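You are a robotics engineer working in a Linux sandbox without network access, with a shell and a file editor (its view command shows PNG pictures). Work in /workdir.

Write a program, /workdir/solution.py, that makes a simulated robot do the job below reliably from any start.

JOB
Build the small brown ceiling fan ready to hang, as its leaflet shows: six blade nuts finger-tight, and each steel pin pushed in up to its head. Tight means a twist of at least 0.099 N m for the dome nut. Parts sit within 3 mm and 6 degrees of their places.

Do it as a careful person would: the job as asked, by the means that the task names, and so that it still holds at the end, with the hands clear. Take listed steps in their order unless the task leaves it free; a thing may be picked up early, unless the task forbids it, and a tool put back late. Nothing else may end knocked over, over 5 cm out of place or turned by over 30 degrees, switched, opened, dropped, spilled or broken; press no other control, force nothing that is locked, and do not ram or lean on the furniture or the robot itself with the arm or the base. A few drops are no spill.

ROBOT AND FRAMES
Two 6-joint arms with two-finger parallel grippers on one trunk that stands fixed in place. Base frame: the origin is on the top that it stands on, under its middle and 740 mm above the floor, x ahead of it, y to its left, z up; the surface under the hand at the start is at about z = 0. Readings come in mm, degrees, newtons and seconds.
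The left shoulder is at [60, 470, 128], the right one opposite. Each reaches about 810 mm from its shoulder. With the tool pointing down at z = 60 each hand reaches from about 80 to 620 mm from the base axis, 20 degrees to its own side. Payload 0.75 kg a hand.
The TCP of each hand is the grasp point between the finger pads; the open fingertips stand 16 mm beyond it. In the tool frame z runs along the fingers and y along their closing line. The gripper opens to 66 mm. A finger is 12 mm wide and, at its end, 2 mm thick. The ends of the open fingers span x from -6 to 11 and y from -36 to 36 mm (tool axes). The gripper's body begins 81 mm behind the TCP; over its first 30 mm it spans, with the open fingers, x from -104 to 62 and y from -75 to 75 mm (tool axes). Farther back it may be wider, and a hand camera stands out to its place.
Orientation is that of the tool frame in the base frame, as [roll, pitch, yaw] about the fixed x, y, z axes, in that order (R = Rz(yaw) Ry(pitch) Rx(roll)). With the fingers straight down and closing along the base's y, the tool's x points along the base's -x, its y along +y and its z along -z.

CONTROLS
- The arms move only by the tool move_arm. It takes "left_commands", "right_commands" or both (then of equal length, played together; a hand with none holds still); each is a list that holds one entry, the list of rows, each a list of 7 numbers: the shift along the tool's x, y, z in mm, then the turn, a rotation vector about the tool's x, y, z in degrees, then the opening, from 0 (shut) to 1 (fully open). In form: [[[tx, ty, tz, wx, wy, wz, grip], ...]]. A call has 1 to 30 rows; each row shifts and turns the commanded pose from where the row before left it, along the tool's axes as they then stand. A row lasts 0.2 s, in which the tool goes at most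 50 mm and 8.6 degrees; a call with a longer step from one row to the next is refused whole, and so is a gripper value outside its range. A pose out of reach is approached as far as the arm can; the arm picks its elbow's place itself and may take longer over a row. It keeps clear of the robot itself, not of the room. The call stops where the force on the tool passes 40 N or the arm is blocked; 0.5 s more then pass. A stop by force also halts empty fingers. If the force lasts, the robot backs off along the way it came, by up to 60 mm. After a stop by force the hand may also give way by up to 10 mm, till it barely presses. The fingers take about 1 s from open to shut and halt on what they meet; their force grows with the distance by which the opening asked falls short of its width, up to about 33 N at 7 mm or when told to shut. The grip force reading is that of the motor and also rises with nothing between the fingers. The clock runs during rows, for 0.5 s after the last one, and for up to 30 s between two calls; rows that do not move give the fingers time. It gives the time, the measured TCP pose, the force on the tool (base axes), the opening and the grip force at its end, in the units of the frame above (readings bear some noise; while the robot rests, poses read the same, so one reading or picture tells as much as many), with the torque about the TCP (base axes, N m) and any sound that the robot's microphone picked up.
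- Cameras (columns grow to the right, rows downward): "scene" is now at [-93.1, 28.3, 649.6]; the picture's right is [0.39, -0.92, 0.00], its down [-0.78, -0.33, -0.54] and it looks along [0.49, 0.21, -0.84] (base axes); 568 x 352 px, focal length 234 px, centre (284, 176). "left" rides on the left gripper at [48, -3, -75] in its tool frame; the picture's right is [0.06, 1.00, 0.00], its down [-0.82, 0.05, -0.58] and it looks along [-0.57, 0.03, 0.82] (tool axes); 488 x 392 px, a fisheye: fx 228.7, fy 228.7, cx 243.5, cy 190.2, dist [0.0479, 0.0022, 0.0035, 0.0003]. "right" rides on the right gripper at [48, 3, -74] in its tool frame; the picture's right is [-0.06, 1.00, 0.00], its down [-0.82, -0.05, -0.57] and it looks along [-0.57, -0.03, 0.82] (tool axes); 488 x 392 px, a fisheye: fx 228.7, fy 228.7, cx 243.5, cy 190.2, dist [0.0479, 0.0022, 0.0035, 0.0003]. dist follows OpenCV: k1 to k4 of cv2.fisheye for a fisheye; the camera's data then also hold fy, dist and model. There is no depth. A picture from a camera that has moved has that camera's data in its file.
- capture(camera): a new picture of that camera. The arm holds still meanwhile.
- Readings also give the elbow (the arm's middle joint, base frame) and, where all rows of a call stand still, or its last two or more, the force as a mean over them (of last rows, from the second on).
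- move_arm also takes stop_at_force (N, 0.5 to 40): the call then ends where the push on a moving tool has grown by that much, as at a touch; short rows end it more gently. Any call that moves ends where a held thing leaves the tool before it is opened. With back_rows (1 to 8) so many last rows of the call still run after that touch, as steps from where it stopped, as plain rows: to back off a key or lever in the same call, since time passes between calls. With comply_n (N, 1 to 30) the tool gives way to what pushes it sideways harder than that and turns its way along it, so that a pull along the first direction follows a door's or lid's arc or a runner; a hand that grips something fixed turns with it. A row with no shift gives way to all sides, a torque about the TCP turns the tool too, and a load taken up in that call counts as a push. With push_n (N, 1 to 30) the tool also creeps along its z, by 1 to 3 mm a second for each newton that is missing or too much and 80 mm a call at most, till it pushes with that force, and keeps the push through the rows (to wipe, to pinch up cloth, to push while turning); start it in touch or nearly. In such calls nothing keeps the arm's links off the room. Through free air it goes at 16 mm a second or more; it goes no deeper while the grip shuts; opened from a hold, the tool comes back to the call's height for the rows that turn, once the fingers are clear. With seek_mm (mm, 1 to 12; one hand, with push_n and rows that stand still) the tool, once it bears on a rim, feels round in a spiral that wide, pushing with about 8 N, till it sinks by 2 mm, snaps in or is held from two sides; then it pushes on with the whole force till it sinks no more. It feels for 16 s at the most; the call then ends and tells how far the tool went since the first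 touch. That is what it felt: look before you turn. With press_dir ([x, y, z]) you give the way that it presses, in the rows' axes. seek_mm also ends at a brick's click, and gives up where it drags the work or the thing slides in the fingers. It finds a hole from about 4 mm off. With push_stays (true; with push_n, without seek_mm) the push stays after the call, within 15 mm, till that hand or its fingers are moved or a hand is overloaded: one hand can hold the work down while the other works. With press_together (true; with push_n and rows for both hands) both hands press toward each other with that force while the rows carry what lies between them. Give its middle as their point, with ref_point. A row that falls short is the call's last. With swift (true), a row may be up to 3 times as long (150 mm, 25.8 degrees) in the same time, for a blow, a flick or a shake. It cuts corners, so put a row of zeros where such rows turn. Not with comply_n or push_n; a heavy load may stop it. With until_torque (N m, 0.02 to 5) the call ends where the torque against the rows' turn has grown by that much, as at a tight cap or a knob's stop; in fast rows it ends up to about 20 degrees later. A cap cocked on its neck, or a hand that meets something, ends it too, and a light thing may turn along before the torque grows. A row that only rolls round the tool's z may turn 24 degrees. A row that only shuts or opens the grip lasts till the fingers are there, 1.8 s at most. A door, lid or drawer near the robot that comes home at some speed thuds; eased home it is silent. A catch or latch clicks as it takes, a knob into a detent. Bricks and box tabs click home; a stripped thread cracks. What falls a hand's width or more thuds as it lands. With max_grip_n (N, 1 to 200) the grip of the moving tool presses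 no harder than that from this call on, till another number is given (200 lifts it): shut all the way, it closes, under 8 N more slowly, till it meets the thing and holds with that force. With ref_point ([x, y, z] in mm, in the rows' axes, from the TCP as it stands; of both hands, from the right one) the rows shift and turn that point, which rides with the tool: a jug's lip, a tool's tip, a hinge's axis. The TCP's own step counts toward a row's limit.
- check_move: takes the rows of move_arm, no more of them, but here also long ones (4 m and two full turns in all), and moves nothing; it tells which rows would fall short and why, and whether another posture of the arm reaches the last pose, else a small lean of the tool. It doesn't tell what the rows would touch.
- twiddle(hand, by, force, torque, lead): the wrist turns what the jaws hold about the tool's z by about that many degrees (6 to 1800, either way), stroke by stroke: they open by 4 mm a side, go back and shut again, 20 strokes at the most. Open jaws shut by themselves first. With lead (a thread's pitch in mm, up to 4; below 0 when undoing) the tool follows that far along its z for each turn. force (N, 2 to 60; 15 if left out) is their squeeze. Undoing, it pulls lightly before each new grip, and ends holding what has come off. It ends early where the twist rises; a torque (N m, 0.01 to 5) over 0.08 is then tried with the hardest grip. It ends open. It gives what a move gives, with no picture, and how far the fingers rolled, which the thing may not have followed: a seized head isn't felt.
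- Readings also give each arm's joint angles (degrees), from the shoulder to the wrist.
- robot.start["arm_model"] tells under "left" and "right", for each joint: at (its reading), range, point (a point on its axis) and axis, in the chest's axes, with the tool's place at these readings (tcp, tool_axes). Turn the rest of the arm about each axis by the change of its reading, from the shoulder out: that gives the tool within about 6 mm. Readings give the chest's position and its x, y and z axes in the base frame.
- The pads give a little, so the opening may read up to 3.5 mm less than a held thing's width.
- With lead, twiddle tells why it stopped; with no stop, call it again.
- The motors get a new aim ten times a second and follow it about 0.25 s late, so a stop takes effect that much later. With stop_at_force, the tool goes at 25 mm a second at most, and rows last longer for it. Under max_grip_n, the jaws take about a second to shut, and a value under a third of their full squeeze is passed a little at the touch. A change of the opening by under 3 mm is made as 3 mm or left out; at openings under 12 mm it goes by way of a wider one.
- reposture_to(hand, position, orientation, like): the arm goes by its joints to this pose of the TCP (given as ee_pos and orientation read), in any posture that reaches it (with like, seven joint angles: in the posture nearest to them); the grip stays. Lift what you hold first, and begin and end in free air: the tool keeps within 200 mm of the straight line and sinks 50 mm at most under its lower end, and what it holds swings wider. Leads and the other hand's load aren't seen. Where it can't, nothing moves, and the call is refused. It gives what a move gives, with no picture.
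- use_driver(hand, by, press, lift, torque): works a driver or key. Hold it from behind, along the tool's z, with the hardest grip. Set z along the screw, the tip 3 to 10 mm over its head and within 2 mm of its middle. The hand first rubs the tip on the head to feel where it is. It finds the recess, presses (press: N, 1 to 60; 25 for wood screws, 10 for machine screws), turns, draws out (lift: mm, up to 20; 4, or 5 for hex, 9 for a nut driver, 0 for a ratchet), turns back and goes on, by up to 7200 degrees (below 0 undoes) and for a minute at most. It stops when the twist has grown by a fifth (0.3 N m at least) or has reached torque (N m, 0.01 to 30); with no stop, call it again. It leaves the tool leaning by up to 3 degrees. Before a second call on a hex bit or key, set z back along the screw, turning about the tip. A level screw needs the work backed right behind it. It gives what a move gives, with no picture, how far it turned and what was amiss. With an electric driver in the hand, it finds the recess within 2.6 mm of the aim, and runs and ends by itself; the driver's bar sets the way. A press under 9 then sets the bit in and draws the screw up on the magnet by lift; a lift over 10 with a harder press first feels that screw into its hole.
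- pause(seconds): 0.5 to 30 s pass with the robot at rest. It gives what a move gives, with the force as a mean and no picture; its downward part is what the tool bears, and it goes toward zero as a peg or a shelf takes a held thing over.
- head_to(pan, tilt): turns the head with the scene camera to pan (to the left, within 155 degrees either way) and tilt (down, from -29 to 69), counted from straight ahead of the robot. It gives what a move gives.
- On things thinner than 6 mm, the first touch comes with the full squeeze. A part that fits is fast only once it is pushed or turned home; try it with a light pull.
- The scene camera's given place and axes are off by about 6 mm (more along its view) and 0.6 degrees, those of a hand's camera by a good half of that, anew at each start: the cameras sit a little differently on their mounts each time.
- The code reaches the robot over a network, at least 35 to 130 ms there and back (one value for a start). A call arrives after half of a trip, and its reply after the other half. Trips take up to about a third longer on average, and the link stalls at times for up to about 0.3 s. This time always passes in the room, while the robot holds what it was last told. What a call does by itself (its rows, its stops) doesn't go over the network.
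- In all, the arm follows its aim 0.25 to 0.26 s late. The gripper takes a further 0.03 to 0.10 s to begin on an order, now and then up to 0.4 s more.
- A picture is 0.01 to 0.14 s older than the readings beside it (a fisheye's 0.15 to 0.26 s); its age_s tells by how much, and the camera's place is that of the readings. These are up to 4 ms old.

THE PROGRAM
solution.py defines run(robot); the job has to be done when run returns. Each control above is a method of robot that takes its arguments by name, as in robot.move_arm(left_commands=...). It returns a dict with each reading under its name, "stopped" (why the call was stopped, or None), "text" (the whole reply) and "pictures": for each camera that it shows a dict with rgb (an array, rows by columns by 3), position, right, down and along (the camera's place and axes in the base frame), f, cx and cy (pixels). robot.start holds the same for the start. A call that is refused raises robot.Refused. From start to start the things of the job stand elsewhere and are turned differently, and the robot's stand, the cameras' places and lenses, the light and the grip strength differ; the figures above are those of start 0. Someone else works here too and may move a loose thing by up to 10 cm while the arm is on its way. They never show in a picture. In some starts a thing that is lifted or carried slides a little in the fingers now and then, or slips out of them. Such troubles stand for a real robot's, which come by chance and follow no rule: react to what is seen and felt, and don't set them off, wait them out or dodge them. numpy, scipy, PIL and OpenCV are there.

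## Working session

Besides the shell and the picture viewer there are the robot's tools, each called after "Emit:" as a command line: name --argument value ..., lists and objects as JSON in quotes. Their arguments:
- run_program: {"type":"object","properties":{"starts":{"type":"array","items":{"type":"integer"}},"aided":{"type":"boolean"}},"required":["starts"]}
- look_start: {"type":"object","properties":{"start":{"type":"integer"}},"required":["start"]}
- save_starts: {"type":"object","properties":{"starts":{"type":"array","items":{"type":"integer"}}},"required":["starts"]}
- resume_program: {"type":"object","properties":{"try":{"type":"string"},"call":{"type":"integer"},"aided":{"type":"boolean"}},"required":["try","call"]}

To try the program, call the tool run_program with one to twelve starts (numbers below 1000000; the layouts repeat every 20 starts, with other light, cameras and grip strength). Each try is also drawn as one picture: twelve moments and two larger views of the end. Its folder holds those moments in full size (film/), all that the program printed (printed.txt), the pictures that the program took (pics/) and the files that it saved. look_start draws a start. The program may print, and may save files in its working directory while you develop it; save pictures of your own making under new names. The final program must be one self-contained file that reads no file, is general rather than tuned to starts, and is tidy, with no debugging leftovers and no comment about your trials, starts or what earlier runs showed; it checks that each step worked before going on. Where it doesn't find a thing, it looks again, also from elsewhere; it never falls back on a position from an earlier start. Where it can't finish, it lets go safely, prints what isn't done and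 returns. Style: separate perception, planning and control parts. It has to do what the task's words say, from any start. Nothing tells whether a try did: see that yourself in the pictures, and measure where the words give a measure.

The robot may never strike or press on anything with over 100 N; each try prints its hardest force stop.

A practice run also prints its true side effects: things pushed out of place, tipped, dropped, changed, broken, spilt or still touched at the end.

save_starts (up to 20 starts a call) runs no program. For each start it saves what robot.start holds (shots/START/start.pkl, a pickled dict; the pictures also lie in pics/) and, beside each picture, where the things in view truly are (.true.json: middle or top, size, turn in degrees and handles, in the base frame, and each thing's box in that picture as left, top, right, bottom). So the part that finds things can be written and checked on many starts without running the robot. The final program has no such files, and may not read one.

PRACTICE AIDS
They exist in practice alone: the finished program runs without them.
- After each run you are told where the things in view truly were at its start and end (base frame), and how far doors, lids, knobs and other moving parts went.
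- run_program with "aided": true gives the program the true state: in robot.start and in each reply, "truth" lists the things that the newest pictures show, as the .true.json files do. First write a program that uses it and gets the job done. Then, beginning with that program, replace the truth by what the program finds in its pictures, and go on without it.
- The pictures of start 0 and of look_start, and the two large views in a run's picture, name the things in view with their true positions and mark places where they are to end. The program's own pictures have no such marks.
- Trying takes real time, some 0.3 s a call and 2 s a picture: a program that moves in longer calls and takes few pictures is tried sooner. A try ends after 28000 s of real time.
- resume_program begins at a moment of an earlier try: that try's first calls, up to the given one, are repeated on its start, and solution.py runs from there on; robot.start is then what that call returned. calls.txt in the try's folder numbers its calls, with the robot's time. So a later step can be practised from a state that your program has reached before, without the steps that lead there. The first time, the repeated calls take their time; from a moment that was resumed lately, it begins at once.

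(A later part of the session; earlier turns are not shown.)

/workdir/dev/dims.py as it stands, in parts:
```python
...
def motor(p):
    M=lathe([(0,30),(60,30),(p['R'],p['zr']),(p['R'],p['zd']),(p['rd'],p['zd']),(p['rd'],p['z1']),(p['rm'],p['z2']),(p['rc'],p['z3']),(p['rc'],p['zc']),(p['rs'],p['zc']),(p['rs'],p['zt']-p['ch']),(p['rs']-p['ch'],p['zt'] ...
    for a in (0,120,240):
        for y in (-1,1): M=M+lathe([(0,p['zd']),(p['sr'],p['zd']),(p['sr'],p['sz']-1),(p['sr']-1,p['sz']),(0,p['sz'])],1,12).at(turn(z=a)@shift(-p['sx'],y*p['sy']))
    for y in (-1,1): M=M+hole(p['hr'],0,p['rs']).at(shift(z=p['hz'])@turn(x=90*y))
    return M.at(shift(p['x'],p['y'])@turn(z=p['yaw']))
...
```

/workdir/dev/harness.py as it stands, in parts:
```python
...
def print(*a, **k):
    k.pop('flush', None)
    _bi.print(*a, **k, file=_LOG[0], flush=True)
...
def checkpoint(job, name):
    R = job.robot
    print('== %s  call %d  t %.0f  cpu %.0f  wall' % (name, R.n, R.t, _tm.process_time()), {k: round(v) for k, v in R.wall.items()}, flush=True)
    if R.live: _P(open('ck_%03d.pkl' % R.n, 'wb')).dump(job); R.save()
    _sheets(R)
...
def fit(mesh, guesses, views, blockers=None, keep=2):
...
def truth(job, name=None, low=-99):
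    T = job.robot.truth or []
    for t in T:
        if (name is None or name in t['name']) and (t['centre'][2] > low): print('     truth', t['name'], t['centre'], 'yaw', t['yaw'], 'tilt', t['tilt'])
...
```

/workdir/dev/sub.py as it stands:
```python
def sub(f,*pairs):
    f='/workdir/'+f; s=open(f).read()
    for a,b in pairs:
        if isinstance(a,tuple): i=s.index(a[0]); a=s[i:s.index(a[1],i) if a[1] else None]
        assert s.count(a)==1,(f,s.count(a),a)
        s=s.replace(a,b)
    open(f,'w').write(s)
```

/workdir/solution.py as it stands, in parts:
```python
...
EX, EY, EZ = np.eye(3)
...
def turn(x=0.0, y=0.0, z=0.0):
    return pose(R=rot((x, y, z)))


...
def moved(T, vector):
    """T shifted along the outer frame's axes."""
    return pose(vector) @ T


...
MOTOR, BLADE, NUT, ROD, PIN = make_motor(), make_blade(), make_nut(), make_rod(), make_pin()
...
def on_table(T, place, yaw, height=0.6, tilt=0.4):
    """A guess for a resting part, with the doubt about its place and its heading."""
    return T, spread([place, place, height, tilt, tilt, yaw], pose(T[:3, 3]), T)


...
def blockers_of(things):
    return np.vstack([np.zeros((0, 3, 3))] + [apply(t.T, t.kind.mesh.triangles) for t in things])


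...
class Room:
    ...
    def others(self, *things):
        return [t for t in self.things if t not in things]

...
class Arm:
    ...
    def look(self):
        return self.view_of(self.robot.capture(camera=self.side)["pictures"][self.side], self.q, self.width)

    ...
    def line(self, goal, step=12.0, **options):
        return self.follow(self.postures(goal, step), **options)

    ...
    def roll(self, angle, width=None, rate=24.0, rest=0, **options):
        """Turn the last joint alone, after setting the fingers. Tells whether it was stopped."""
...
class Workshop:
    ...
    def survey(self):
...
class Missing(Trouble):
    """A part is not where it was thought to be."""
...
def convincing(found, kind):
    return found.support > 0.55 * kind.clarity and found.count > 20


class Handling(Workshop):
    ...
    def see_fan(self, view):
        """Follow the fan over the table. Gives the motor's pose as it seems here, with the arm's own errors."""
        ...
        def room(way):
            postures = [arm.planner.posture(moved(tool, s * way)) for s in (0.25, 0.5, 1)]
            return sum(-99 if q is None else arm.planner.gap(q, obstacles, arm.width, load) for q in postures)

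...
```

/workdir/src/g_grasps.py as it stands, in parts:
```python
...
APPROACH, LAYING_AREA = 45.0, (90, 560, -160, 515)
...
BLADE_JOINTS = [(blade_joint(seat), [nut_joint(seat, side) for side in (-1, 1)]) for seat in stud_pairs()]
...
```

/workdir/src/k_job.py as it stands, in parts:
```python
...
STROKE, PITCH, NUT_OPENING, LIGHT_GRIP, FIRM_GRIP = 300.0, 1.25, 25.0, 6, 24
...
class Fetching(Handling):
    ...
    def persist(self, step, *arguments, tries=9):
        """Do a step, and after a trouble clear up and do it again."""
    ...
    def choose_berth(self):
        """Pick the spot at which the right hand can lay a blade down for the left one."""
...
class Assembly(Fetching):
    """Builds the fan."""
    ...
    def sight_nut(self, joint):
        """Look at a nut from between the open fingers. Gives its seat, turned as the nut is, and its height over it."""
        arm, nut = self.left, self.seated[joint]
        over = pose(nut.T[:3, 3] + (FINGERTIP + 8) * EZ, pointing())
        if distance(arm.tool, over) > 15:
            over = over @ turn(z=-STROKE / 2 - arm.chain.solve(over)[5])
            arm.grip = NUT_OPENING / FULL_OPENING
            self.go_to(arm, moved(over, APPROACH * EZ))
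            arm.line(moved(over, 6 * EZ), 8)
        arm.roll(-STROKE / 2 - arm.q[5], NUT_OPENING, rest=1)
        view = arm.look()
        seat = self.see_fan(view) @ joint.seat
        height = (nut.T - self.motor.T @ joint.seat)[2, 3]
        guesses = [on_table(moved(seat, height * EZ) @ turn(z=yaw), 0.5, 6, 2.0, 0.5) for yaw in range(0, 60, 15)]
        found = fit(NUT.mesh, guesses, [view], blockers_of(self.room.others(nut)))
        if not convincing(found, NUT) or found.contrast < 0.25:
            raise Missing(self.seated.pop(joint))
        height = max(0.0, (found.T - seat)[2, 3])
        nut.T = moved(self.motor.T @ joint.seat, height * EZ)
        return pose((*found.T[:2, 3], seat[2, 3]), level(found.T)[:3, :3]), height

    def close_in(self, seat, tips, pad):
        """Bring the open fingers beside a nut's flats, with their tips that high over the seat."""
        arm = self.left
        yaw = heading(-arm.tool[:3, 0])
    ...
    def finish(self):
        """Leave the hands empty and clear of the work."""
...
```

```bash
cd /workdir && cat src/j_handling.py
```

```text
# ======================================================================================
# Control: taking, carrying and leaving parts under the eye of the hand's camera
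# ======================================================================================

PADS = shift(4, 0, 8)
TRIALS = ((0, 0), (0, 0), (1.3, 0), (-1.3, 0), (0, 1.3), (0, -1.3))
PIN_INSIDE = 24.0


class Missing(Trouble):
    """A part is not where it was thought to be."""

    def __init__(self, thing):
        super().__init__(f"the {thing.kind.name} is not where it was")
        self.thing = thing


class Hold:
    """A part in the fingers: its pose in the tool's axes with the doubt about it, and the opening that it makes."""

    def __init__(self, thing, grasp, seen, width):
        self.thing, self.grasp, self.width, self.mounts = thing, grasp, width, grasp.mounts
        slid = difference(PADS, seen @ grasp.T @ PADS) * (1, 0, 1, 0, 1, 0)
        self.T = nudged(PADS, slid) @ inv(PADS) @ inv(grasp.T)
        self.pivot = 0.3 if thing.kind is NUT else 1.0
        self.C = spread([0.8, 0.5, 0.8, 0.8, 2.5 * self.pivot, 3 if thing.kind is ROD else 1], PADS, self.T)

    @property
    def skin(self):
        return apply(self.T, self.thing.kind.skin)

    @property
    def slid(self):
        """How the part has shifted and turned between the pads, from where the grasp should have it."""
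        return difference(PADS, self.T @ self.grasp.T @ PADS)


def fit_near_or_far(mesh, T, near, far, view, blockers=None):
    """A fit within the near covariance, unless one within the far covariance is clearly better."""
    found = fit(mesh, [(T, near)], [view], blockers)
    if found.support < 0.8:
        other = fit(mesh, [(T, far)], [view], blockers, keep=3)
        if other.score > found.score + 0.07 and other.count > 0.75 * found.count:
            return other
    return found


def convincing(found, kind):
    return found.support > 0.55 * kind.clarity and found.count > 20


class Handling(Workshop):
    """Moves parts about."""

    def go_to(self, arm, tool):
        q = arm.planner.posture(tool)
        if q is None:
            raise Trouble("a pose is out of reach")
        self.move(arm, q)

    def see_loose(self, thing, view, doubt=2.5):
        """Fit a resting part near where it is thought to be."""
        round_ = not thing.kind.period and abs(thing.T[2, 2]) > 0.99
        guesses = [on_table(thing.T, doubt, 0.1 if round_ else 4)]
        found = fit(thing.kind.mesh, guesses, [view], blockers_of(self.room.others(thing)))
        if convincing(found, thing.kind) and found.support + 0.5 * found.contrast > 0.75 * thing.kind.clarity:
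            thing.T = found.T
        elif not thing.confirmed:
            raise Missing(thing)
        thing.confirmed = False

    def see_held(self, arm, view):
        hold, tool = arm.hold, arm.tool
        self.feel_held(arm)
        near = hold.C + spread([0.3, 0.05, 0.3, 0.1, hold.pivot, 0.1], PADS, hold.T)
        far = hold.C + spread([3, 0.3, 4, 0.5, 7, 1], PADS, hold.T)
        blockers = blockers_of(self.room.others(hold.thing))
        found = fit_near_or_far(hold.thing.kind.mesh, tool @ hold.T, near, far, view, blockers)
        if found.support > 0.45 * hold.thing.kind.clarity:
            hold.T, hold.C = inv(tool) @ found.T, found.C
        hold.thing.T = tool @ hold.T

    @staticmethod
    def feel_held(arm):
        hold = arm.hold
        hold.thing.T = arm.tool @ hold.T
        if arm.width < hold.width - min(3.0, 0.5 * hold.width):
            raise Missing(hold.thing)

    def see_fan(self, view):
        """Follow the fan over the table. Gives the motor's pose as it seems here, with the arm's own errors."""
        firm, motor = [t for t in self.room.things if t.firm], self.motor.T
        error = spread([0.5] * 3 + [0.15] * 3, view.T, motor)
        near, far = (error + spread([s, s, 0, 0, 0, s]) for s in (1.2, 5))
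        mesh = sum((t.kind.mesh.at(inv(motor) @ t.T) for t in firm), Mesh())
        found = fit_near_or_far(mesh, motor, near, far, view, blockers_of(self.room.others(*firm)))
        if not convincing(found, MOTOR) or found.count < 60:
            return motor
        change = level(found.T) @ inv(motor)
        for thing in self.room.things:
            if thing.fitted:
                thing.T = change @ thing.T
        return found.T

    def see_host(self, host, view):
        """The pose of a part of the fan as it seems here."""
        guess = self.see_fan(view) @ inv(self.motor.T) @ host.T
        if host.firm:
            return guess
        C = host.play + spread([0.7] * 3 + [0.15] * 3, view.T, guess)
        found = fit(host.kind.mesh, [(guess, C)], [view], blockers_of(self.room.others(host)))
        return found.T if convincing(found, host.kind) else guess

    def take(self, arm, thing, stance):
        """Grasp a part. A resting one is sighted from close by first, and lifted afterwards.

        The table is mapped by the left arm, so where the right one sees a part a little off, it is that arm which errs.
        """
        grasp, turning, before = stance.grasp, inv(thing.T) @ stance.T, thing.T
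        arm.grip = grasp.opening / FULL_OPENING
        self.go_to(arm, moved(stance.tool, stance.back))
        if not thing.fitted:
            self.see_loose(thing, arm.look(), 2.5 if arm is self.left else 4)
            off = apply(before, grasp.point) - apply(thing.T, grasp.point)
            if arm is self.right and np.linalg.norm(off) < 12:
                arm.calibration.base, thing.T = moved(arm.calibration.base, off), moved(thing.T, off)
            elif np.linalg.norm(off) > 7:
                raise Trouble(f"the {thing.kind.name} has moved")
        tool, back = thing.T @ turning @ grasp.T, unit(stance.back)
        arm.line(moved(tool, stance.back / 2), 9, rest=0)
        arm.line(moved(tool, 4 * back), 7)
        arm.settle(moved(tool, 4 * back), (0, 0, 12), back, 0.6)
        arm.line(moved(arm.tool, back * ((tool - arm.tool)[:3, 3] @ back)), 3, touching=True)
        if thing.kind is NUT and grasp.mounts and abs(difference(tool, arm.tool)[0]) > 0.8:
            arm.settle(moved(tool, 0.7 * back), (0, 0, 12), back, 0.6, tries=3)
        width = arm.open_to(0, max_grip_n=SQUEEZE.get(thing.kind, 200))
        if not max(grasp.width - 3.5, 0.3 * grasp.width) < width < grasp.width + 1:
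            arm.open_to(grasp.opening)
            raise Missing(thing)
        thing.T = thing.T @ turning
        arm.carry(Hold(thing, grasp, inv(arm.tool) @ thing.T, width))
        if not thing.fitted:
            arm.line(moved(arm.tool, stance.way), 8)
            self.see_held(arm, arm.look())

    def put(self, arm, stance):
        """Lay the held part on the table; squarely even if it has slid in the fingers, where the hand has the room."""
        thing = arm.hold.thing
        self.go_to(arm, moved(stance.tool, stance.way))
        self.see_held(arm, arm.look())
        tool = stance.T @ inv(arm.hold.T)
        if arm.planner.least_gap([moved(tool, stance.way), tool], self.room.obstacles([thing]), arm.width) < -1.5:
            tool = stance.tool
        lowest = min(apply(tool, hand_skin(arm.width)[0])[:, 2].min() - 1.5, apply(tool, arm.hold.skin)[:, 2].min())
        goal = moved(tool @ arm.hold.T, -lowest * EZ)
        arm.line(moved(goal, 0.3 * stance.way) @ inv(arm.hold.T), 8, rest=0)
        arm.line(moved(goal, 5 * EZ) @ inv(arm.hold.T), 4)
        self.advance(arm, goal, EZ, -1)
        self.let_go(arm, stance.back)
        thing.T = moved(stance.T, (thing.T - stance.T)[:3, 3] * (1, 1, 0))
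        self.see_loose(thing, arm.look())

    def align(self, arm, joint, host, seat):
        """Hold the part at the joint's peek, as pictures show it and its host. Gives the host's pose."""
        hold = arm.hold

        def tool(T):
            return T @ pose(joint.peek) @ seat @ inv(hold.T)

        def make_sure():
            last = host.T @ moved(seat, joint.short * joint.way) @ inv(hold.T)
            gap = arm.planner.least_gap([last], self.room.obstacles([hold.thing]), arm.width)
            if gap < -4 or joint.kind is NUT and (np.abs(hold.slid) > (2, 2, 3.5, 6, 6, 20)).any():
                hold.mounts = False
                raise Trouble(f"the {joint.kind.name} has slid in the fingers")

        make_sure()
        self.go_to(arm, tool(host.T))
        for _ in range(3):
            view = arm.look()
            self.see_held(arm, view)
            make_sure()
            seen = self.see_host(host, view)
            aim = moved(tool(host.T), ((seen - host.T) @ seat)[:3, 3])
            step = difference(arm.tool, aim)
            if np.linalg.norm(step[:3]) < 6 and np.linalg.norm(step[3:]) < 4:
                break
            arm.line(aim)
        return seen

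    @staticmethod
    def poise(arm, goal, way, point, within=0.6):
        """Stop the held part short of its place by that way, with a point of it exactly in line."""
        tool = moved(goal, way) @ inv(arm.hold.T)
        arm.line(moved(tool, 6 * unit(way)), 9, rest=0, touching=True)
        arm.line(tool, 4)
        arm.settle(tool, apply(arm.hold.T, point), way, within)

    def advance(self, arm, goal, way, short):
        """Go straight on against a way till the held part is that short of its place. Gives the distance left."""
        left = self.left_to(arm, goal, way)
        guard = {"stop_at_force": 24} if left > short + 12 else {}
        arm.line(moved(arm.tool, way * (short - left)), 3 if abs(left - short) < 20 else 5, touching=True, **guard)
        return self.left_to(arm, goal, way)

    def left_to(self, arm, goal, way):
        self.feel_held(arm)
        return (arm.hold.thing.T - goal)[:3, 3] @ way

    def back_off(self, arm, joint, goal, way):
        arm.relax()
        self.advance(arm, goal, way, joint.peek @ joint.way)

    def insert(self, arm, joint, host, seat):
        """Slide the held part onto its seat, in stages. Where it does not go in, back off and aim anew."""
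        way = host.T[:3, :3] @ joint.way
        across = unit(np.cross(way, arm.tool[:3, 1]))
        stages = [(joint.depth - 6, 3.3)] + [(joint.depth - 15, 5)] * (joint.depth > 20)
        stages.append((-2.5, min(10, joint.depth / 2.3)))
        for a, b in TRIALS:
            seen = self.align(arm, joint, host, seat)
            goal = moved(seen @ seat, a * across + b * np.cross(way, across))
            self.poise(arm, goal, (joint.depth + 3) * way, joint.tip)
            for short, allowance in stages:
                self.advance(arm, goal, way, short)
                self.see_held(arm, arm.look())
                if (apply(arm.hold.thing.T, joint.tip) - apply(goal, joint.tip)) @ way > short + allowance:
                    break
            else:
                return
            self.back_off(arm, joint, goal, way)
        raise Trouble(f"the {joint.kind.name} does not go in")

    def see_rocking(self, view, bore, guess, sway):
        """Fit the parts round a pin's bore as one body, which may have rocked that far. Gives the bore's pose."""
        near = [t for t in self.room.things if t.fitted and np.linalg.norm(t.middle - bore[:3, 3]) < 125]
        mesh = sum((t.kind.mesh.at(inv(bore) @ t.T) for t in near), Mesh())
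        foot = self.motor.T @ shift(z=60)
        rocking = np.degrees(sway / distance(foot, bore))
        C = spread([0.8, 0.5 + 0.4 * sway, 0.2, rocking, 0.2, 1], foot, bore) + spread([0.3] * 3 + [0.1] * 3, view.T, bore)
        return fit(mesh, [(guess, C)], [view], blockers_of(self.room.others(*near)), keep=3).T

    def insert_pin(self, arm, joint, host, seat):
        """Set the held pin into its hole, deep enough to stay there.

        The fan rocks under a light push, so each step counts only as far as the fan has not given way to it. Inside,
        the pin goes along the bore's proper line, which turns a twisted host back, and wriggles so as not to jam.
        """
        way, height = host.T[:3, :3] @ joint.way, shift(z=seat[2, 3])
        for a, b in TRIALS:
            seen = self.align(arm, joint, host, seat)
            bore = pose((seen @ height)[:3, 3], host.T[:3, :3])
            goal = bore @ inv(height) @ seat
            mouth = pose((seen @ seat)[:3, 3] + a * bore[:3, 0] + b * EZ, goal[:3, :3])
            self.poise(arm, mouth, (joint.depth + 3) * way, joint.tip)
            upright = self.see_rocking(arm.look(), host.T @ height, bore, 1.5)
            left, sway = self.advance(arm, mouth, way, joint.depth - 6.5), 3.0
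            wriggle = 1.2
            for _ in range(6):
                rocked = self.see_rocking(arm.look(), host.T @ height, moved(upright, -sway * way), 4)
                sway = (upright - rocked)[:3, 3] @ way
                inside = joint.depth - left - sway
                if inside < 3:
                    break
                if sway > 2.5:
                    left, wriggle = self.advance(arm, goal, way, left + sway - 1), min(wriggle + 0.9, 4)
                if inside > PIN_INSIDE - 3.5:
                    return
                lefts = np.linspace(left, max(left - 10, joint.depth - PIN_INSIDE), 4)[1:]
                for left, lift in zip(lefts, (wriggle, -wriggle, 0)):
                    arm.line(moved(goal, left * way + lift * EZ) @ inv(arm.hold.T), 3, rest=0, touching=True)
                left, sway = self.left_to(arm, goal, way), 3.0
            self.back_off(arm, joint, goal, way)
        raise Trouble("the pin does not go in")

    @staticmethod
    def let_go(arm, back=None):
        hold = arm.hold
        hold.thing.T = arm.tool @ hold.T
        arm.carry(None)
        arm.relax()
        arm.open_to(hold.grasp.opening)
        arm.line(arm.tool @ shift(z=-APPROACH) if back is None else moved(arm.tool, back), 8)

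    def withdraw(self, arm):
        """After a trouble, take the hand out from among the parts by the freest straight way."""
        if arm.hold:
            arm.open_to(0)
            try:
                self.feel_held(arm)
            except Missing:
                self.forget(arm.hold.thing)
                arm.hold = None
        arm.carry(arm.hold)
        obstacles, tool = self.room.obstacles([arm.hold and arm.hold.thing]), arm.tool
        load = arm.hold and arm.hold.skin

        def room(way):
            postures = [arm.planner.posture(moved(tool, s * way)) for s in (0.25, 0.5, 1)]
            return sum(-99 if q is None else arm.planner.gap(q, obstacles, arm.width, load) for q in postures)

        arm.relax()
        ways = [APPROACH * unit(way) for way in (EZ, -tool[:3, 2], EZ - tool[:3, 2])] + [0 * EZ]
        if arm.hold and arm.hold.thing.kind is PIN:
            ways.append(-APPROACH * arm.hold.thing.T[:3, 2])
        arm.line(moved(tool, max(ways[::-1], key=room)), 6, touching=True)

    def forget(self, thing):
        if thing in self.room.things:
            self.room.things.remove(thing)
            self.lost.append(thing)
```

```bash
cd /workdir && cat src/h_control.py src/i_survey.py
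```

```text
# ======================================================================================
# Control of one arm
# ======================================================================================

class Arm:
    """Moves an arm by its calibrated pose, and takes its pictures.

    Weight and friction hold each joint until its aim is some way ahead of it. The arm keeps that lead in its commands,
    on the side toward which the joint is to go. What its model lacks, as under a load, it learns as a bias.
    """

    FRICTION, FRICTION_PER_NM = np.array([0.14, 0.22, 0.42, 0.15, 0.21, 0.18]), np.array([0, 0.06, 0, 0, 0, 0])
    SAG, SAG_PER_NM = np.array([0, 0.18, 0, 0, 0, 0]), np.array([0, 0.09, 0.1, 0.6, 0.33, 0])
    SCATTER, WRIST_STIFFNESS = 0.14, 0.135

    def __init__(self, robot, side):
        self.robot, self.side = robot, side
        self.chain = Chain(robot.start, side)
        picture = robot.start["pictures"][side]
        self.calibration = Calibration(self.chain, inv(read_pose(robot.start, side)) @ given_pose(picture))
        self.planner = Planner(self.calibration)
        self.tint = View(picture, given_pose(picture)).table_colour()
        self.grip = 1.0
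        self.carry(None)
        self.note(robot.start)
        self.guess_aim()
        self.home = self.q.copy()

    def carry(self, hold):
        self.hold, self.bias = hold, np.zeros(6)
        self.doubt = np.full(6, 0.1 if hold is None else 0.5 if hold.thing.kind is ROD else 0.15) ** 2

    def note(self, reply):
        self.reply = reply
        joints = self.chain.angles(reply[self.side + "_joint angles"])
        self.q = self.chain.solve(read_pose(reply, self.side), joints)
        if self.q is None:
            self.q = joints
        self.width = reply[self.side + "_gripper_width"]

    @property
    def tool(self):
        return self.calibration.tool(self.q)

    @property
    def at_home(self):
        return np.abs(self.q - self.home).max() < 5

    def lead(self, q, sides=0):
        loads = self.chain.loads(q)
        friction = self.FRICTION + self.FRICTION_PER_NM * np.abs(loads)
        return sides * friction - self.SAG - self.SAG_PER_NM * loads + self.bias

    def guess_aim(self):
        """The robot has set the aim itself, to where the arm was."""
        self.aim, self.sure = self.q + np.clip(0, self.lead(self.q, -1), self.lead(self.q, 1)), False

    def fix_aim(self):
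        """Give the guessed aim as a pose, so that the steps of later rows add to a known one."""
        T = self.chain.tool(self.aim)
        angles = Rotation.from_matrix(T[:3, :3]).as_euler("xyz", degrees=True)
        with contextlib.suppress(self.robot.Refused):
            self.note(self.robot.reposture_to(hand=self.side, position=T[:3, 3].tolist(), orientation=angles.tolist(),
                                              like=self.chain.readings(self.aim)))
            self.sure = not self.reply["stopped"]

    def view_of(self, picture, q, width):
        tool = self.calibration.tool(q)
        view = View(picture, tool @ self.calibration.mount(), self.tint)
        view.mask_fingers(tool, width)
        view.shot = picture, q, width
        return view

    def look(self):
        return self.view_of(self.robot.capture(camera=self.side)["pictures"][self.side], self.q, self.width)

    def send(self, aims, rest=2, **options):
        """Command the aims in turn, one row each; tells whether the arm was stopped on the way."""
        rows, ends, last = [], [], self.chain.tool(self.aim)
        for aim in list(aims) + [aims[-1] if len(aims) else self.aim] * rest:
            goal = self.chain.tool(aim)
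            step = difference(last, goal)
            n = int(max(np.linalg.norm(step[:3]) / 48, np.linalg.norm(step[3:]) / 8.4)) + 1
            parts = [blend(last, goal, k / n) for k in range(n + 1)]
            rows += [[*map(float, difference(a, b)), float(self.grip)] for a, b in zip(parts, parts[1:])]
            ends += [aim] * n
            last = goal
        for k in range(0, len(rows), 30):
            self.note(self.robot.move_arm(**{self.side + "_commands": [rows[k:k + 30]]}, **options))
            self.aim = ends[k:k + 30][-1]
            if self.reply["stopped"] or any("out of reach" in key for key in self.reply):
                self.guess_aim()
                return True
        return False

    def follow(self, path, rest=1, touching=False, **options):
        """Go through postures. Unless the hand may be touching something, a stop is a trouble."""
        path = np.vstack([self.q, path])
        spans = np.ptp(path, axis=0)
        due, sides, aims = path[0], np.zeros(6), []
        for q in path[1:]:
            moving = (np.abs(q - due) > 0.02) & (spans > 0.12)
            sides = np.where(moving, np.sign(q - due), sides)
            if not aims:
                aims.append(due + self.lead(due, sides))
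            due = np.where(moving, q, due)
            aims.append(due + self.lead(due, sides))
        stopped = self.send(aims, rest, **options)
        if stopped and not touching:
            raise Trouble(f"the {self.side} arm was stopped: {self.reply['stopped'] or 'out of reach'}")
        if not touching:
            self.learn(due - self.q, spans)
        return stopped

    def learn(self, short, spans):
        """Adjust the bias of the joints that moved by how far they fell short."""
        moved_, noise = spans > 0.25, (1.2 * self.SCATTER) ** 2
        self.doubt = self.doubt + 0.02 ** 2 + min(0.002 * spans.max(), 0.1) ** 2
        self.doubt = np.where(moved_, np.maximum(self.doubt, short ** 2 / 6 - noise), self.doubt)
        gain = moved_ * self.doubt / (self.doubt + noise)
        self.bias, self.doubt = np.clip(self.bias + gain * short, -1.5, 1.5), (1 - gain) * self.doubt

    def travel(self, route):
        if not self.sure:
            self.fix_aim()
        for a, b in zip(route, route[1:]):
            tools = [self.chain.tool(q) for q in np.linspace(a, b, 9)]
            steps = np.array([difference(A, B) for A, B in zip(tools, tools[1:])])
            rows = 8 * max(np.linalg.norm(steps[:, :3], axis=1).max() / 40,
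                           np.linalg.norm(steps[:, 3:], axis=1).max() / 7.8)
            self.follow([a + (b - a) * s for s in eased(rows)], rest=1 if b is route[-1] else 0)

    def postures(self, goal, step):
        start, q, path = self.tool, self.q, []
        for s in eased(max(distance(start, goal) / step, np.linalg.norm(difference(start, goal)[3:]) / 4)):
            q = self.calibration.solve(blend(start, goal, s), q)
            if q is None:
                raise Trouble("a pose is out of reach")
            path.append(q)
        return path

    def line(self, goal, step=12.0, **options):
        return self.follow(self.postures(goal, step), **options)

    def settle(self, goal, point, away, within=0.5, slack=0.7, tries=7):
        """Bring a point that rides with the tool to its place, with some slack along the way away from it."""
        weights = np.diag([1, 1, 1, 0.8, 0.8, 0.5])
        weights[:3, :3] -= slack * np.outer(unit(away), unit(away))

        def miss(q):
            T = self.calibration.tool(q)
            return weights @ np.r_[apply(goal, point) - apply(T, point), rotvec(goal[:3, :3] @ T[:3, :3].T)]

        error = np.zeros(6)
        for k in range(tries):
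            before, error = error, miss(self.q)
            off = np.linalg.norm(error[:3])
            if off < within * (1 + 0.15 * k) and np.linalg.norm(error[3:]) < 0.4 + within:
                break
            if k > 1 and off > 3.5 and before[:3] @ error[:3] > 3.5 ** 2:
                raise Trouble(f"the {self.side} hand is held back")
            J = np.array([(error - miss(self.q + step)) / 0.01 for step in 0.01 * np.eye(6)]).T
            self.follow([self.q + self.cheapest_step(J, error)])
        return np.linalg.norm(miss(self.q)[:3])

    def cheapest_step(self, J, error):
        """The joints' step against an error. A joint stays put if its friction would add more error than it saves."""
        best = (np.inf, None)
        for chosen in list(itertools.product((False, True), repeat=6))[1:]:
            k, step = np.array(chosen), np.zeros(6)
            step[k] = np.linalg.solve(J[:, k].T @ J[:, k] + 0.01 * np.eye(k.sum()), J[:, k].T @ error)
            cost = ((error - J @ step) ** 2).sum() + ((J[:, k] * self.SCATTER) ** 2).sum()
            best = min(best, (cost, step), key=lambda pair: pair[0])
        return best[1]

    def relax(self):
        """Stop pressing: aim at where the arm is."""
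        self.send([self.q + self.lead(self.q)], rest=0)

    def roll(self, angle, width=None, rate=24.0, rest=0, **options):
        """Turn the last joint alone, after setting the fingers. Tells whether it was stopped."""
        rows, n = [], int(abs(angle) / rate) + 1
        if width is not None:
            self.grip = width / FULL_OPENING
            rows.append([0.0] * 6 + [self.grip])
        rows += [[0.0] * 5 + [float(angle / n), self.grip]] * n + [[0.0] * 6 + [self.grip]] * rest
        self.note(self.robot.move_arm(**{self.side + "_commands": [rows]}, **options))
        self.aim = self.aim + angle * np.eye(6)[5]
        if self.reply["stopped"]:
            self.guess_aim()
        return bool(self.reply["stopped"])

    @property
    def twist(self):
        """The torque with which the last joint drives, friction included, in N m."""
        return self.WRIST_STIFFNESS * (self.aim[5] - self.q[5])

    def open_to(self, width, **options):
        self.grip = float(np.clip(width / FULL_OPENING, 0, 1))
        self.send([], rest=1, **options)
        return self.width


def eased(rows):
    """Fractions of a way, one for each row, that start and end gently."""
    n = int(np.ceil(rows))
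    speeds = np.ones(max(n, 1)) if n < 4 else np.r_[0.35, 0.7, np.ones(n - 2), 0.65, 0.3]
    return np.cumsum(speeds) / speeds.sum()


# ======================================================================================
# The job: first getting to know the table and the arms
# ======================================================================================

# Yaw, lean and distance of the views of a landmark; and places of the table, from the motor, with those of their views
ROUND_THE_MOTOR = ((-40, 0, 300), (80, 0, 260), (20, 30, 290), (0, 45, 300), (-60, 30, 230), (-100, 45, 290),
                   (-140, 15, 260), (-180, 0, 240))
FROM_THE_RIGHT = ((40, 0, 300), (-40, 15, 250), (40, 30, 260), (100, 30, 280), (140, 0, 220))
OVER_THE_TABLE = ((100, 40, 220, -160, 15), (90, -70, 230, -120, 15), (0, -260, 310, -80, 30), (-130, -130, 280, -80, 15),
                  (130, -80, 240, -40, 15), (160, 50, 230, -20, 15), (150, 180, 230, -20, 15), (10, 150, 230, -20, 15),
                  (-110, 210, 260, -60, 0), (100, 270, 230, -100, 30), (40, 290, 260, 40, 30))
UNSEEN = [(Lump(brick((130, 560), (-500, 540), (0, 75)), 200), np.eye(4))]


def ranked(yaw, lean, yaws=range(-180, 180, 20), leans=(0, 15, 30, 45)):
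    """Tool attitudes in the order of their nearness to the wanted one."""
    return sorted(itertools.product(yaws, leans), key=lambda a: abs(wrap(a[0] - yaw)) + 2.5 * abs(a[1] - lean))


class Workshop:
    """The two arms and what they know of the table."""

    def __init__(self, robot):
        self.robot = robot
        self.left, self.right = Arm(robot, "left"), Arm(robot, "right")
        self.room = Room([arm.chain.shoulder for arm in (self.left, self.right)])
        self.motor, self.glances, self.lost = None, 0, []

    def move(self, arm, q, extra=()):
        """Take an arm to a posture along a free route."""
        obstacles = self.room.obstacles([arm.hold and arm.hold.thing], extra)
        width = arm.width if arm.hold else max(arm.width, arm.grip * FULL_OPENING)
        arm.travel(arm.planner.route(arm.q, q, obstacles, width, arm.hold and arm.hold.skin))

    def go_home(self, arm):
        if not arm.at_home:
            self.move(arm, arm.home)

    def look_at(self, arm, target, reach, attitudes, extra=()):
        """A picture of a place from the first attitude that can be had, or None."""
        obstacles = self.room.obstacles(extra=extra)
        for further in (0, 50, -50, 110):
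            for q in arm.planner.vantages(target, reach + further, attitudes, obstacles, arm.width):
                self.move(arm, q, extra=extra)
                return arm.look()
        return None

    def find_fingers(self, arm):
        picture = self.robot.start["pictures"][arm.side]
        for _ in range(3):
            found = fit_fingers(picture, arm.calibration.given_mount, arm.tint)
            if found.support > 0.8:
                return arm.calibration.see_fingers(found)
            arm.open_to(FULL_OPENING)
            arm.line(arm.tool @ turn(z=25))
            picture = arm.look().shot[0]

    def sight_landmark(self, arm, view, kind):
        """Improve an arm's calibration by a picture of its landmark."""
        calibration, q = arm.calibration, view.shot[1]
        found = fit(kind.mesh, [(calibration.landmark(), 2 * calibration.doubt(q))], [view], keep=3)
        if found.support > 0.55 and found.count > 120:
            calibration.see_landmark(q, view.T, found)

    def overview(self):
        """Find the motor and the boards behind the parts with the head's camera."""
        picture = self.robot.start["pictures"]["scene"]
        for pan in (10, 35, -15, None):
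            view = View(picture, given_pose(picture))
            found = detect(MOTOR, [view], [], 1)
            if found:
                self.motor = Thing(MOTOR, level(found[0].T))
                self.motor.fitted = self.motor.firm = True
                self.room.things.append(self.motor)
                return view
            if pan is not None:
                self.robot.head_to(pan=pan, tilt=55)
                picture = self.robot.capture(camera="scene")["pictures"]["scene"]
        raise Trouble("the motor is not to be seen")

    def survey(self):
        arm, room = self.left, self.room
        room.things, room.holders, room.boards = [], [], []
        scene = self.overview()
        unknown = UNSEEN + [(lump, shift(-20)) for lump, _ in find_backdrop(scene)]
        unknown += [(Lump(drum((45, -20), (45, 215)), 100), found.T) for found in detect(ROD, [scene], [self.motor], 2)]
        views = self.calibrate(arm, self.motor, ROUND_THE_MOTOR, unknown)
        self.motor.T = drilled(arm.calibration.landmark(), SPINDLE_BORES, views, (0, 120, 240))
        for x, y, reach, yaw, lean in OVER_THE_TABLE:
            views.append(self.look_at(arm, self.motor.T[:3, 3] + (x, y, 0), reach, ranked(yaw, lean), unknown))
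        views = [view for view in views if view]
        for kind, count in KIT.items():
            if kind.paint != BROWN and not room.boards:
                room.boards = find_backdrop(self.trued(scene))
            self.admit(kind, detect(kind, views, room.things, count, fixtures=room.fixtures + room.boards))
        for kind, count in KIT.items():
            while len(room.loose(kind)) < count and self.search(kind):
                pass
        return views

    def trued(self, view):
        """The head's view, with its pose set right by the things that are known."""
        whole = sum((t.kind.mesh.at(t.T) for t in self.room.things), Mesh())
        error = fit(whole, [(np.eye(4), spread([6, 6, 12, 1, 1, 1], view.T, np.eye(4)))], [view])
        view.T = inv(error.T) @ view.T
        return view

    def calibrate(self, arm, landmark, sides, unknown):
        """Find an arm's errors by looking at a thing from several sides. Gives the views."""
        self.find_fingers(arm)
        arm.calibration.anchor, views = landmark.T, []
        target = apply(landmark.T, landmark.kind.core.mean(0))
        for yaw, lean, reach in sides:
            view = self.look_at(arm, target, reach, ranked(yaw, lean), unknown)
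            if view:
                self.sight_landmark(arm, view, landmark.kind)
                views.append(view)
        if len(arm.calibration.sightings) < 0.6 * len(sides):
            raise Trouble(f"the {arm.side} hand's camera does not make out the {landmark.kind.name}")
        return [arm.view_of(*view.shot) for view in views]

    def call_right_arm(self):
        """Calibrate the right arm on the blade that lies nearest to it, or else on the motor."""
        arm, calibration = self.right, self.right.calibration
        self.go_home(self.left)
        if not calibration.sightings:
            landmark = min(self.room.loose(BLADE) + [self.motor], key=lambda t: t.T[1, 3])
            try:
                self.calibrate(arm, landmark, FROM_THE_RIGHT, UNSEEN)
            except Trouble:
                calibration.sightings.clear()
                raise
            calibration.base = landmark.T @ inv(calibration.landmark()) @ calibration.base
            if landmark is not self.motor:
                self.true_heading(arm, landmark.middle)

    def true_heading(self, arm, about):
        """Turn an arm's frame about a known point until it has the motor in the right direction."""
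        motor = self.motor
        view = self.look_at(arm, motor.middle, 260, ranked(60, 30), UNSEEN)
        found = view and fit(MOTOR.mesh, [on_table(motor.T, 5, 2, 1.5)], [view], blockers_of(self.room.others(motor)), 3)
        if found and convincing(found, MOTOR):
            yaw = wrap(heading(motor.T[:3, 3] - about) - heading(found.T[:3, 3] - about))
            arm.calibration.base = turned(arm.calibration.base, yaw, about)

    def glance(self, spot, reach, lean, unseen):
        """A picture of a spot, from a new side each time, by the arm on whose side it lies. It comes in a list."""
        arm = self.right if spot[1] < -170 else self.left
        if arm is self.right:
            self.call_right_arm()
        else:
            self.go_home(self.right)
        self.glances, arm.grip = self.glances + 1, arm.grip if arm.hold else 1.0
        view = self.look_at(arm, spot, reach, ranked(137.5 * self.glances, lean), unseen)
        return [view] if view else []

    def search(self, kind, near=None):
        """Look for a part that is missing: first round the place where it was, then all over the table."""
        room, views, phantoms, unseen = self.room, [], [], UNSEEN
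        spots = [self.motor.T[:3, 3] + (x, y, 0) for x, y, *_ in OVER_THE_TABLE + ((0, -430),)]
        if near is not None:
            spots = [near * (1, 1, 0)] * 2 + sorted(spots, key=lambda spot: np.linalg.norm(spot - near))
            unseen = unseen + [(Lump(drum((120, 0), (120, 2 * kind.radius + 15)), 100), pose(spots[0]))]
        for spot in spots:
            fresh = self.glance(spot, 270, 15, unseen)
            views += fresh
            if fresh and len(views) > 1:
                area = around(spot, 120 + kind.radius)
                for guess in detect(kind, views[-3:], room.things + phantoms, 2, area, room.fixtures + room.boards, True):
                    found = self.confirm(kind, guess.T, fresh)
                    if found:
                        return self.admit(kind, found, near is not None)
                    phantoms.append(Thing(kind, guess.T))
        return []

    def confirm(self, kind, T, views):
        """Make sure of a part, and of the way it lies, from close by."""
        room, middle = self.room, apply(T, kind.middle)
        unseen = [(Lump(drum((kind.radius, 0), (kind.radius, middle[2] + kind.radius)), 100), shift(*middle[:2]))]
        for _ in range(3):
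            views = views + self.glance(middle, 130 + 1.5 * kind.radius, 20, unseen)
        found = detect(kind, views, room.things, 1, around(middle, 15 + 1.3 * kind.radius), room.fixtures, True)
        return [f for f in found if f.count > 80 and f.support > 0.6 * kind.clarity]

    def admit(self, kind, results, confirmed=False):
        things = [Thing(kind, found.T, confirmed) for found in results]
        self.room.things += things
        self.room.holders += [lump for found in results for lump in found.holder]
        return things
```

```bash
cd /workdir && cat > /tmp/e.py <<'EOF'
exec(open('dev/sub.py').read())
sub('src/k_job.py', (("        arm.roll(-STROKE / 2 - arm.q[5], NUT_OPENING, rest=1)\n        view = arm.look()\n", "        height = max(0.0, (found.T - seat)[2, 3])"),
"""        height = (nut.T - self.motor.T @ joint.seat)[2, 3]
        for angle in (0, 90, 180):
            arm.roll(angle - STROKE / 2 - arm.q[5], NUT_OPENING, rest=1)
            view = arm.look()
            seat = self.see_fan(view) @ joint.seat
            guesses = [on_table(moved(seat, height * EZ) @ turn(z=yaw), 0.5, 6, 2.0, 0.5) for yaw in range(0, 60, 15)]
            found = fit(NUT.mesh, guesses, [view], blockers_of(self.room.others(nut)))
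            if convincing(found, NUT) and found.contrast > 0.25:
                break
        else:
            raise Missing(self.seated.pop(joint))
"""))
EOF
cat dev/sub.py; python /tmp/e.py; sed -n '/def sight_nut/,/def close_in/p' src/k_job.py
cat > /tmp/x.py <<'EOF'

LIMIT = 1400
DROPS = {38: [], 39: [], 42: [], 43: []}
_exp_full = experiment
def experiment(R, job):
    n = int(_os.getcwd().split('start')[-1])
    if n in DROPS: return _exp_full(R, job)
    job = Assembly(R); job.survey(); job.choose_berth(); checkpoint(job, 'surveyed')
    job.open_joints = []
    for joint, nuts in BLADE_JOINTS:
        for nut in nuts:
            job.persist(job.start_nut, nut, tries=4)
            job.sight_nut(nut); truth(job, 'nut', 60)
            job.left.line(moved(job.left.tool, APPROACH * EZ), 9)
            checkpoint(job, 'started')
    job.finish(); print('FINISHED'); truth(job, None, 60)
EOF
tools/build.sh dev/harness.py dev/x_full.py /tmp/x.py; python -c "
import ast;ast.parse(open('solution.py').read())"; sed -n '/^class Joint/,$p' src/g_grasps.py
```

```text
def sub(f,*pairs):
    f='/workdir/'+f; s=open(f).read()
    for a,b in pairs:
        if isinstance(a,tuple): i=s.index(a[0]); a=s[i:s.index(a[1],i) if a[1] else None]
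        assert s.count(a)==1,(f,s.count(a),a)
        s=s.replace(a,b)
    open(f,'w').write(s)
    def sight_nut(self, joint):
        """Look at a nut from between the open fingers. Gives its seat, turned as the nut is, and its height over it."""
        arm, nut = self.left, self.seated[joint]
        over = pose(nut.T[:3, 3] + (FINGERTIP + 8) * EZ, pointing())
        if distance(arm.tool, over) > 15:
            over = over @ turn(z=-STROKE / 2 - arm.chain.solve(over)[5])
            arm.grip = NUT_OPENING / FULL_OPENING
            self.go_to(arm, moved(over, APPROACH * EZ))
            arm.line(moved(over, 6 * EZ), 8)
        height = (nut.T - self.motor.T @ joint.seat)[2, 3]
        for angle in (0, 90, 180):
            arm.roll(angle - STROKE / 2 - arm.q[5], NUT_OPENING, rest=1)
            view = arm.look()
            seat = self.see_fan(view) @ joint.seat
            guesses = [on_table(moved(seat, height * EZ) @ turn(z=yaw), 0.5, 6, 2.0, 0.5) for yaw in range(0, 60, 15)]
            found = fit(NUT.mesh, guesses, [view], blockers_of(self.room.others(nut)))
            if convincing(found, NUT) and found.contrast > 0.25:
                break
        else:
            raise Missing(self.seated.pop(joint))
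        height = max(0.0, (found.T - seat)[2, 3])
        nut.T = moved(self.motor.T @ joint.seat, height * EZ)
        return pose((*found.T[:2, 3], seat[2, 3]), level(found.T)[:3, :3]), height

    def close_in(self, seat, tips, pad):
class Joint:
    """How a part goes onto its host. The seat, the way out of it and the peek are in the host's frame.

    The two begin to hold each other at that depth along the way, with the tip of the part leading. At the peek the
    camera sees both. The play is the covariance of the seated part's pose, and the side, a yaw and a lean of the
    tool, is the one from which the result is best checked.
    """

    def __init__(self, kind, host, seat, period, depth, peek, play, way=EZ, tip=0.0, side=None):
        self.kind, self.host, self.seat, self.period, self.depth = kind, host, seat, period, depth
        self.peek, self.play, self.way, self.tip, self.side = np.array(peek, float), play, way, tip * EZ, side
        self.short = depth - 4 if kind is NUT else 0

    def place(self, host, reach=None):
        """Where the part is carried to, with the way to the height of the peek, or by that reach."""
        return Place(host.T @ moved(self.seat, self.short * self.way), self.period,
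                     (reach or self.peek @ self.way - self.short) * host.T[:3, :3] @ self.way)


def blade_joint(seat):
    play = spread([0.6, 0.6, 0.6, 1, 5, 1], shift(x=14), np.eye(4))
    return Joint(BLADE, MOTOR, seat, 360, STUD_TOP - DECK, seat[:3, :3] @ (-28, 0, 30), play)


def nut_joint(seat, side):
    seat = seat @ shift(0, side * STUD_SIDE, PLATE)
    return Joint(NUT, MOTOR, seat, 0, STUD_TOP - DECK - PLATE, 34 * EZ, spread([0.3, 0.3, 0.5, 1, 1, 20]))


def socket_joint(kind, host, z, side):
    play = spread([0.3, 0.3, 0.2, 0.6, 0.6, 3], shift(z=14), np.eye(4))
    return Joint(kind, host, shift(z=z), 180, 28, 44 * EZ, play, side=side)


def sleeve_joint(kind, z, bore=0.0):
    play = spread([0.7, 0.7, 0.3, 1, 1, 0.1])
    return Joint(kind, ROD, shift(z=z), 0, ROD_LENGTH - z - bore, (ROD_LENGTH - z + 16) * EZ, play, tip=bore)


def pin_joint(host, z):
    play = spread([0.3, 0.3, 0.5, 1.5, 1.5, 0.1])
    return Joint(PIN, host, shift(0, 14, z) @ turn(x=90), 0, PIN_LENGTH, (0, 52, -5), play, EY, PIN_LENGTH, (0, 45))


BLADE_JOINTS = [(blade_joint(seat), [nut_joint(seat, side) for side in (-1, 1)]) for seat in stud_pairs()]
HANGER_JOINTS = [
    socket_joint(ROD, MOTOR, COLLAR, (-90, 45)), pin_joint(ROD, ROD_HOLES[0]),
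    sleeve_joint(BELL, -13, 49), sleeve_joint(RING, 53), sleeve_joint(CUP, 65),
    socket_joint(SHACKLE, ROD, ROD_HOLES[1] - SHACKLE_HOLES[0], (-90, 45)), pin_joint(SHACKLE, SHACKLE_HOLES[0]),
    Joint(REEL, SHACKLE, shift(z=SHACKLE_HOLES[1]) @ turn(x=90), 0, 26, 42 * EZ, spread([0.4, 0.4, 0.7, 1, 1, 0.1]),
          side=(0, 45)),
    pin_joint(SHACKLE, SHACKLE_HOLES[1])]
```

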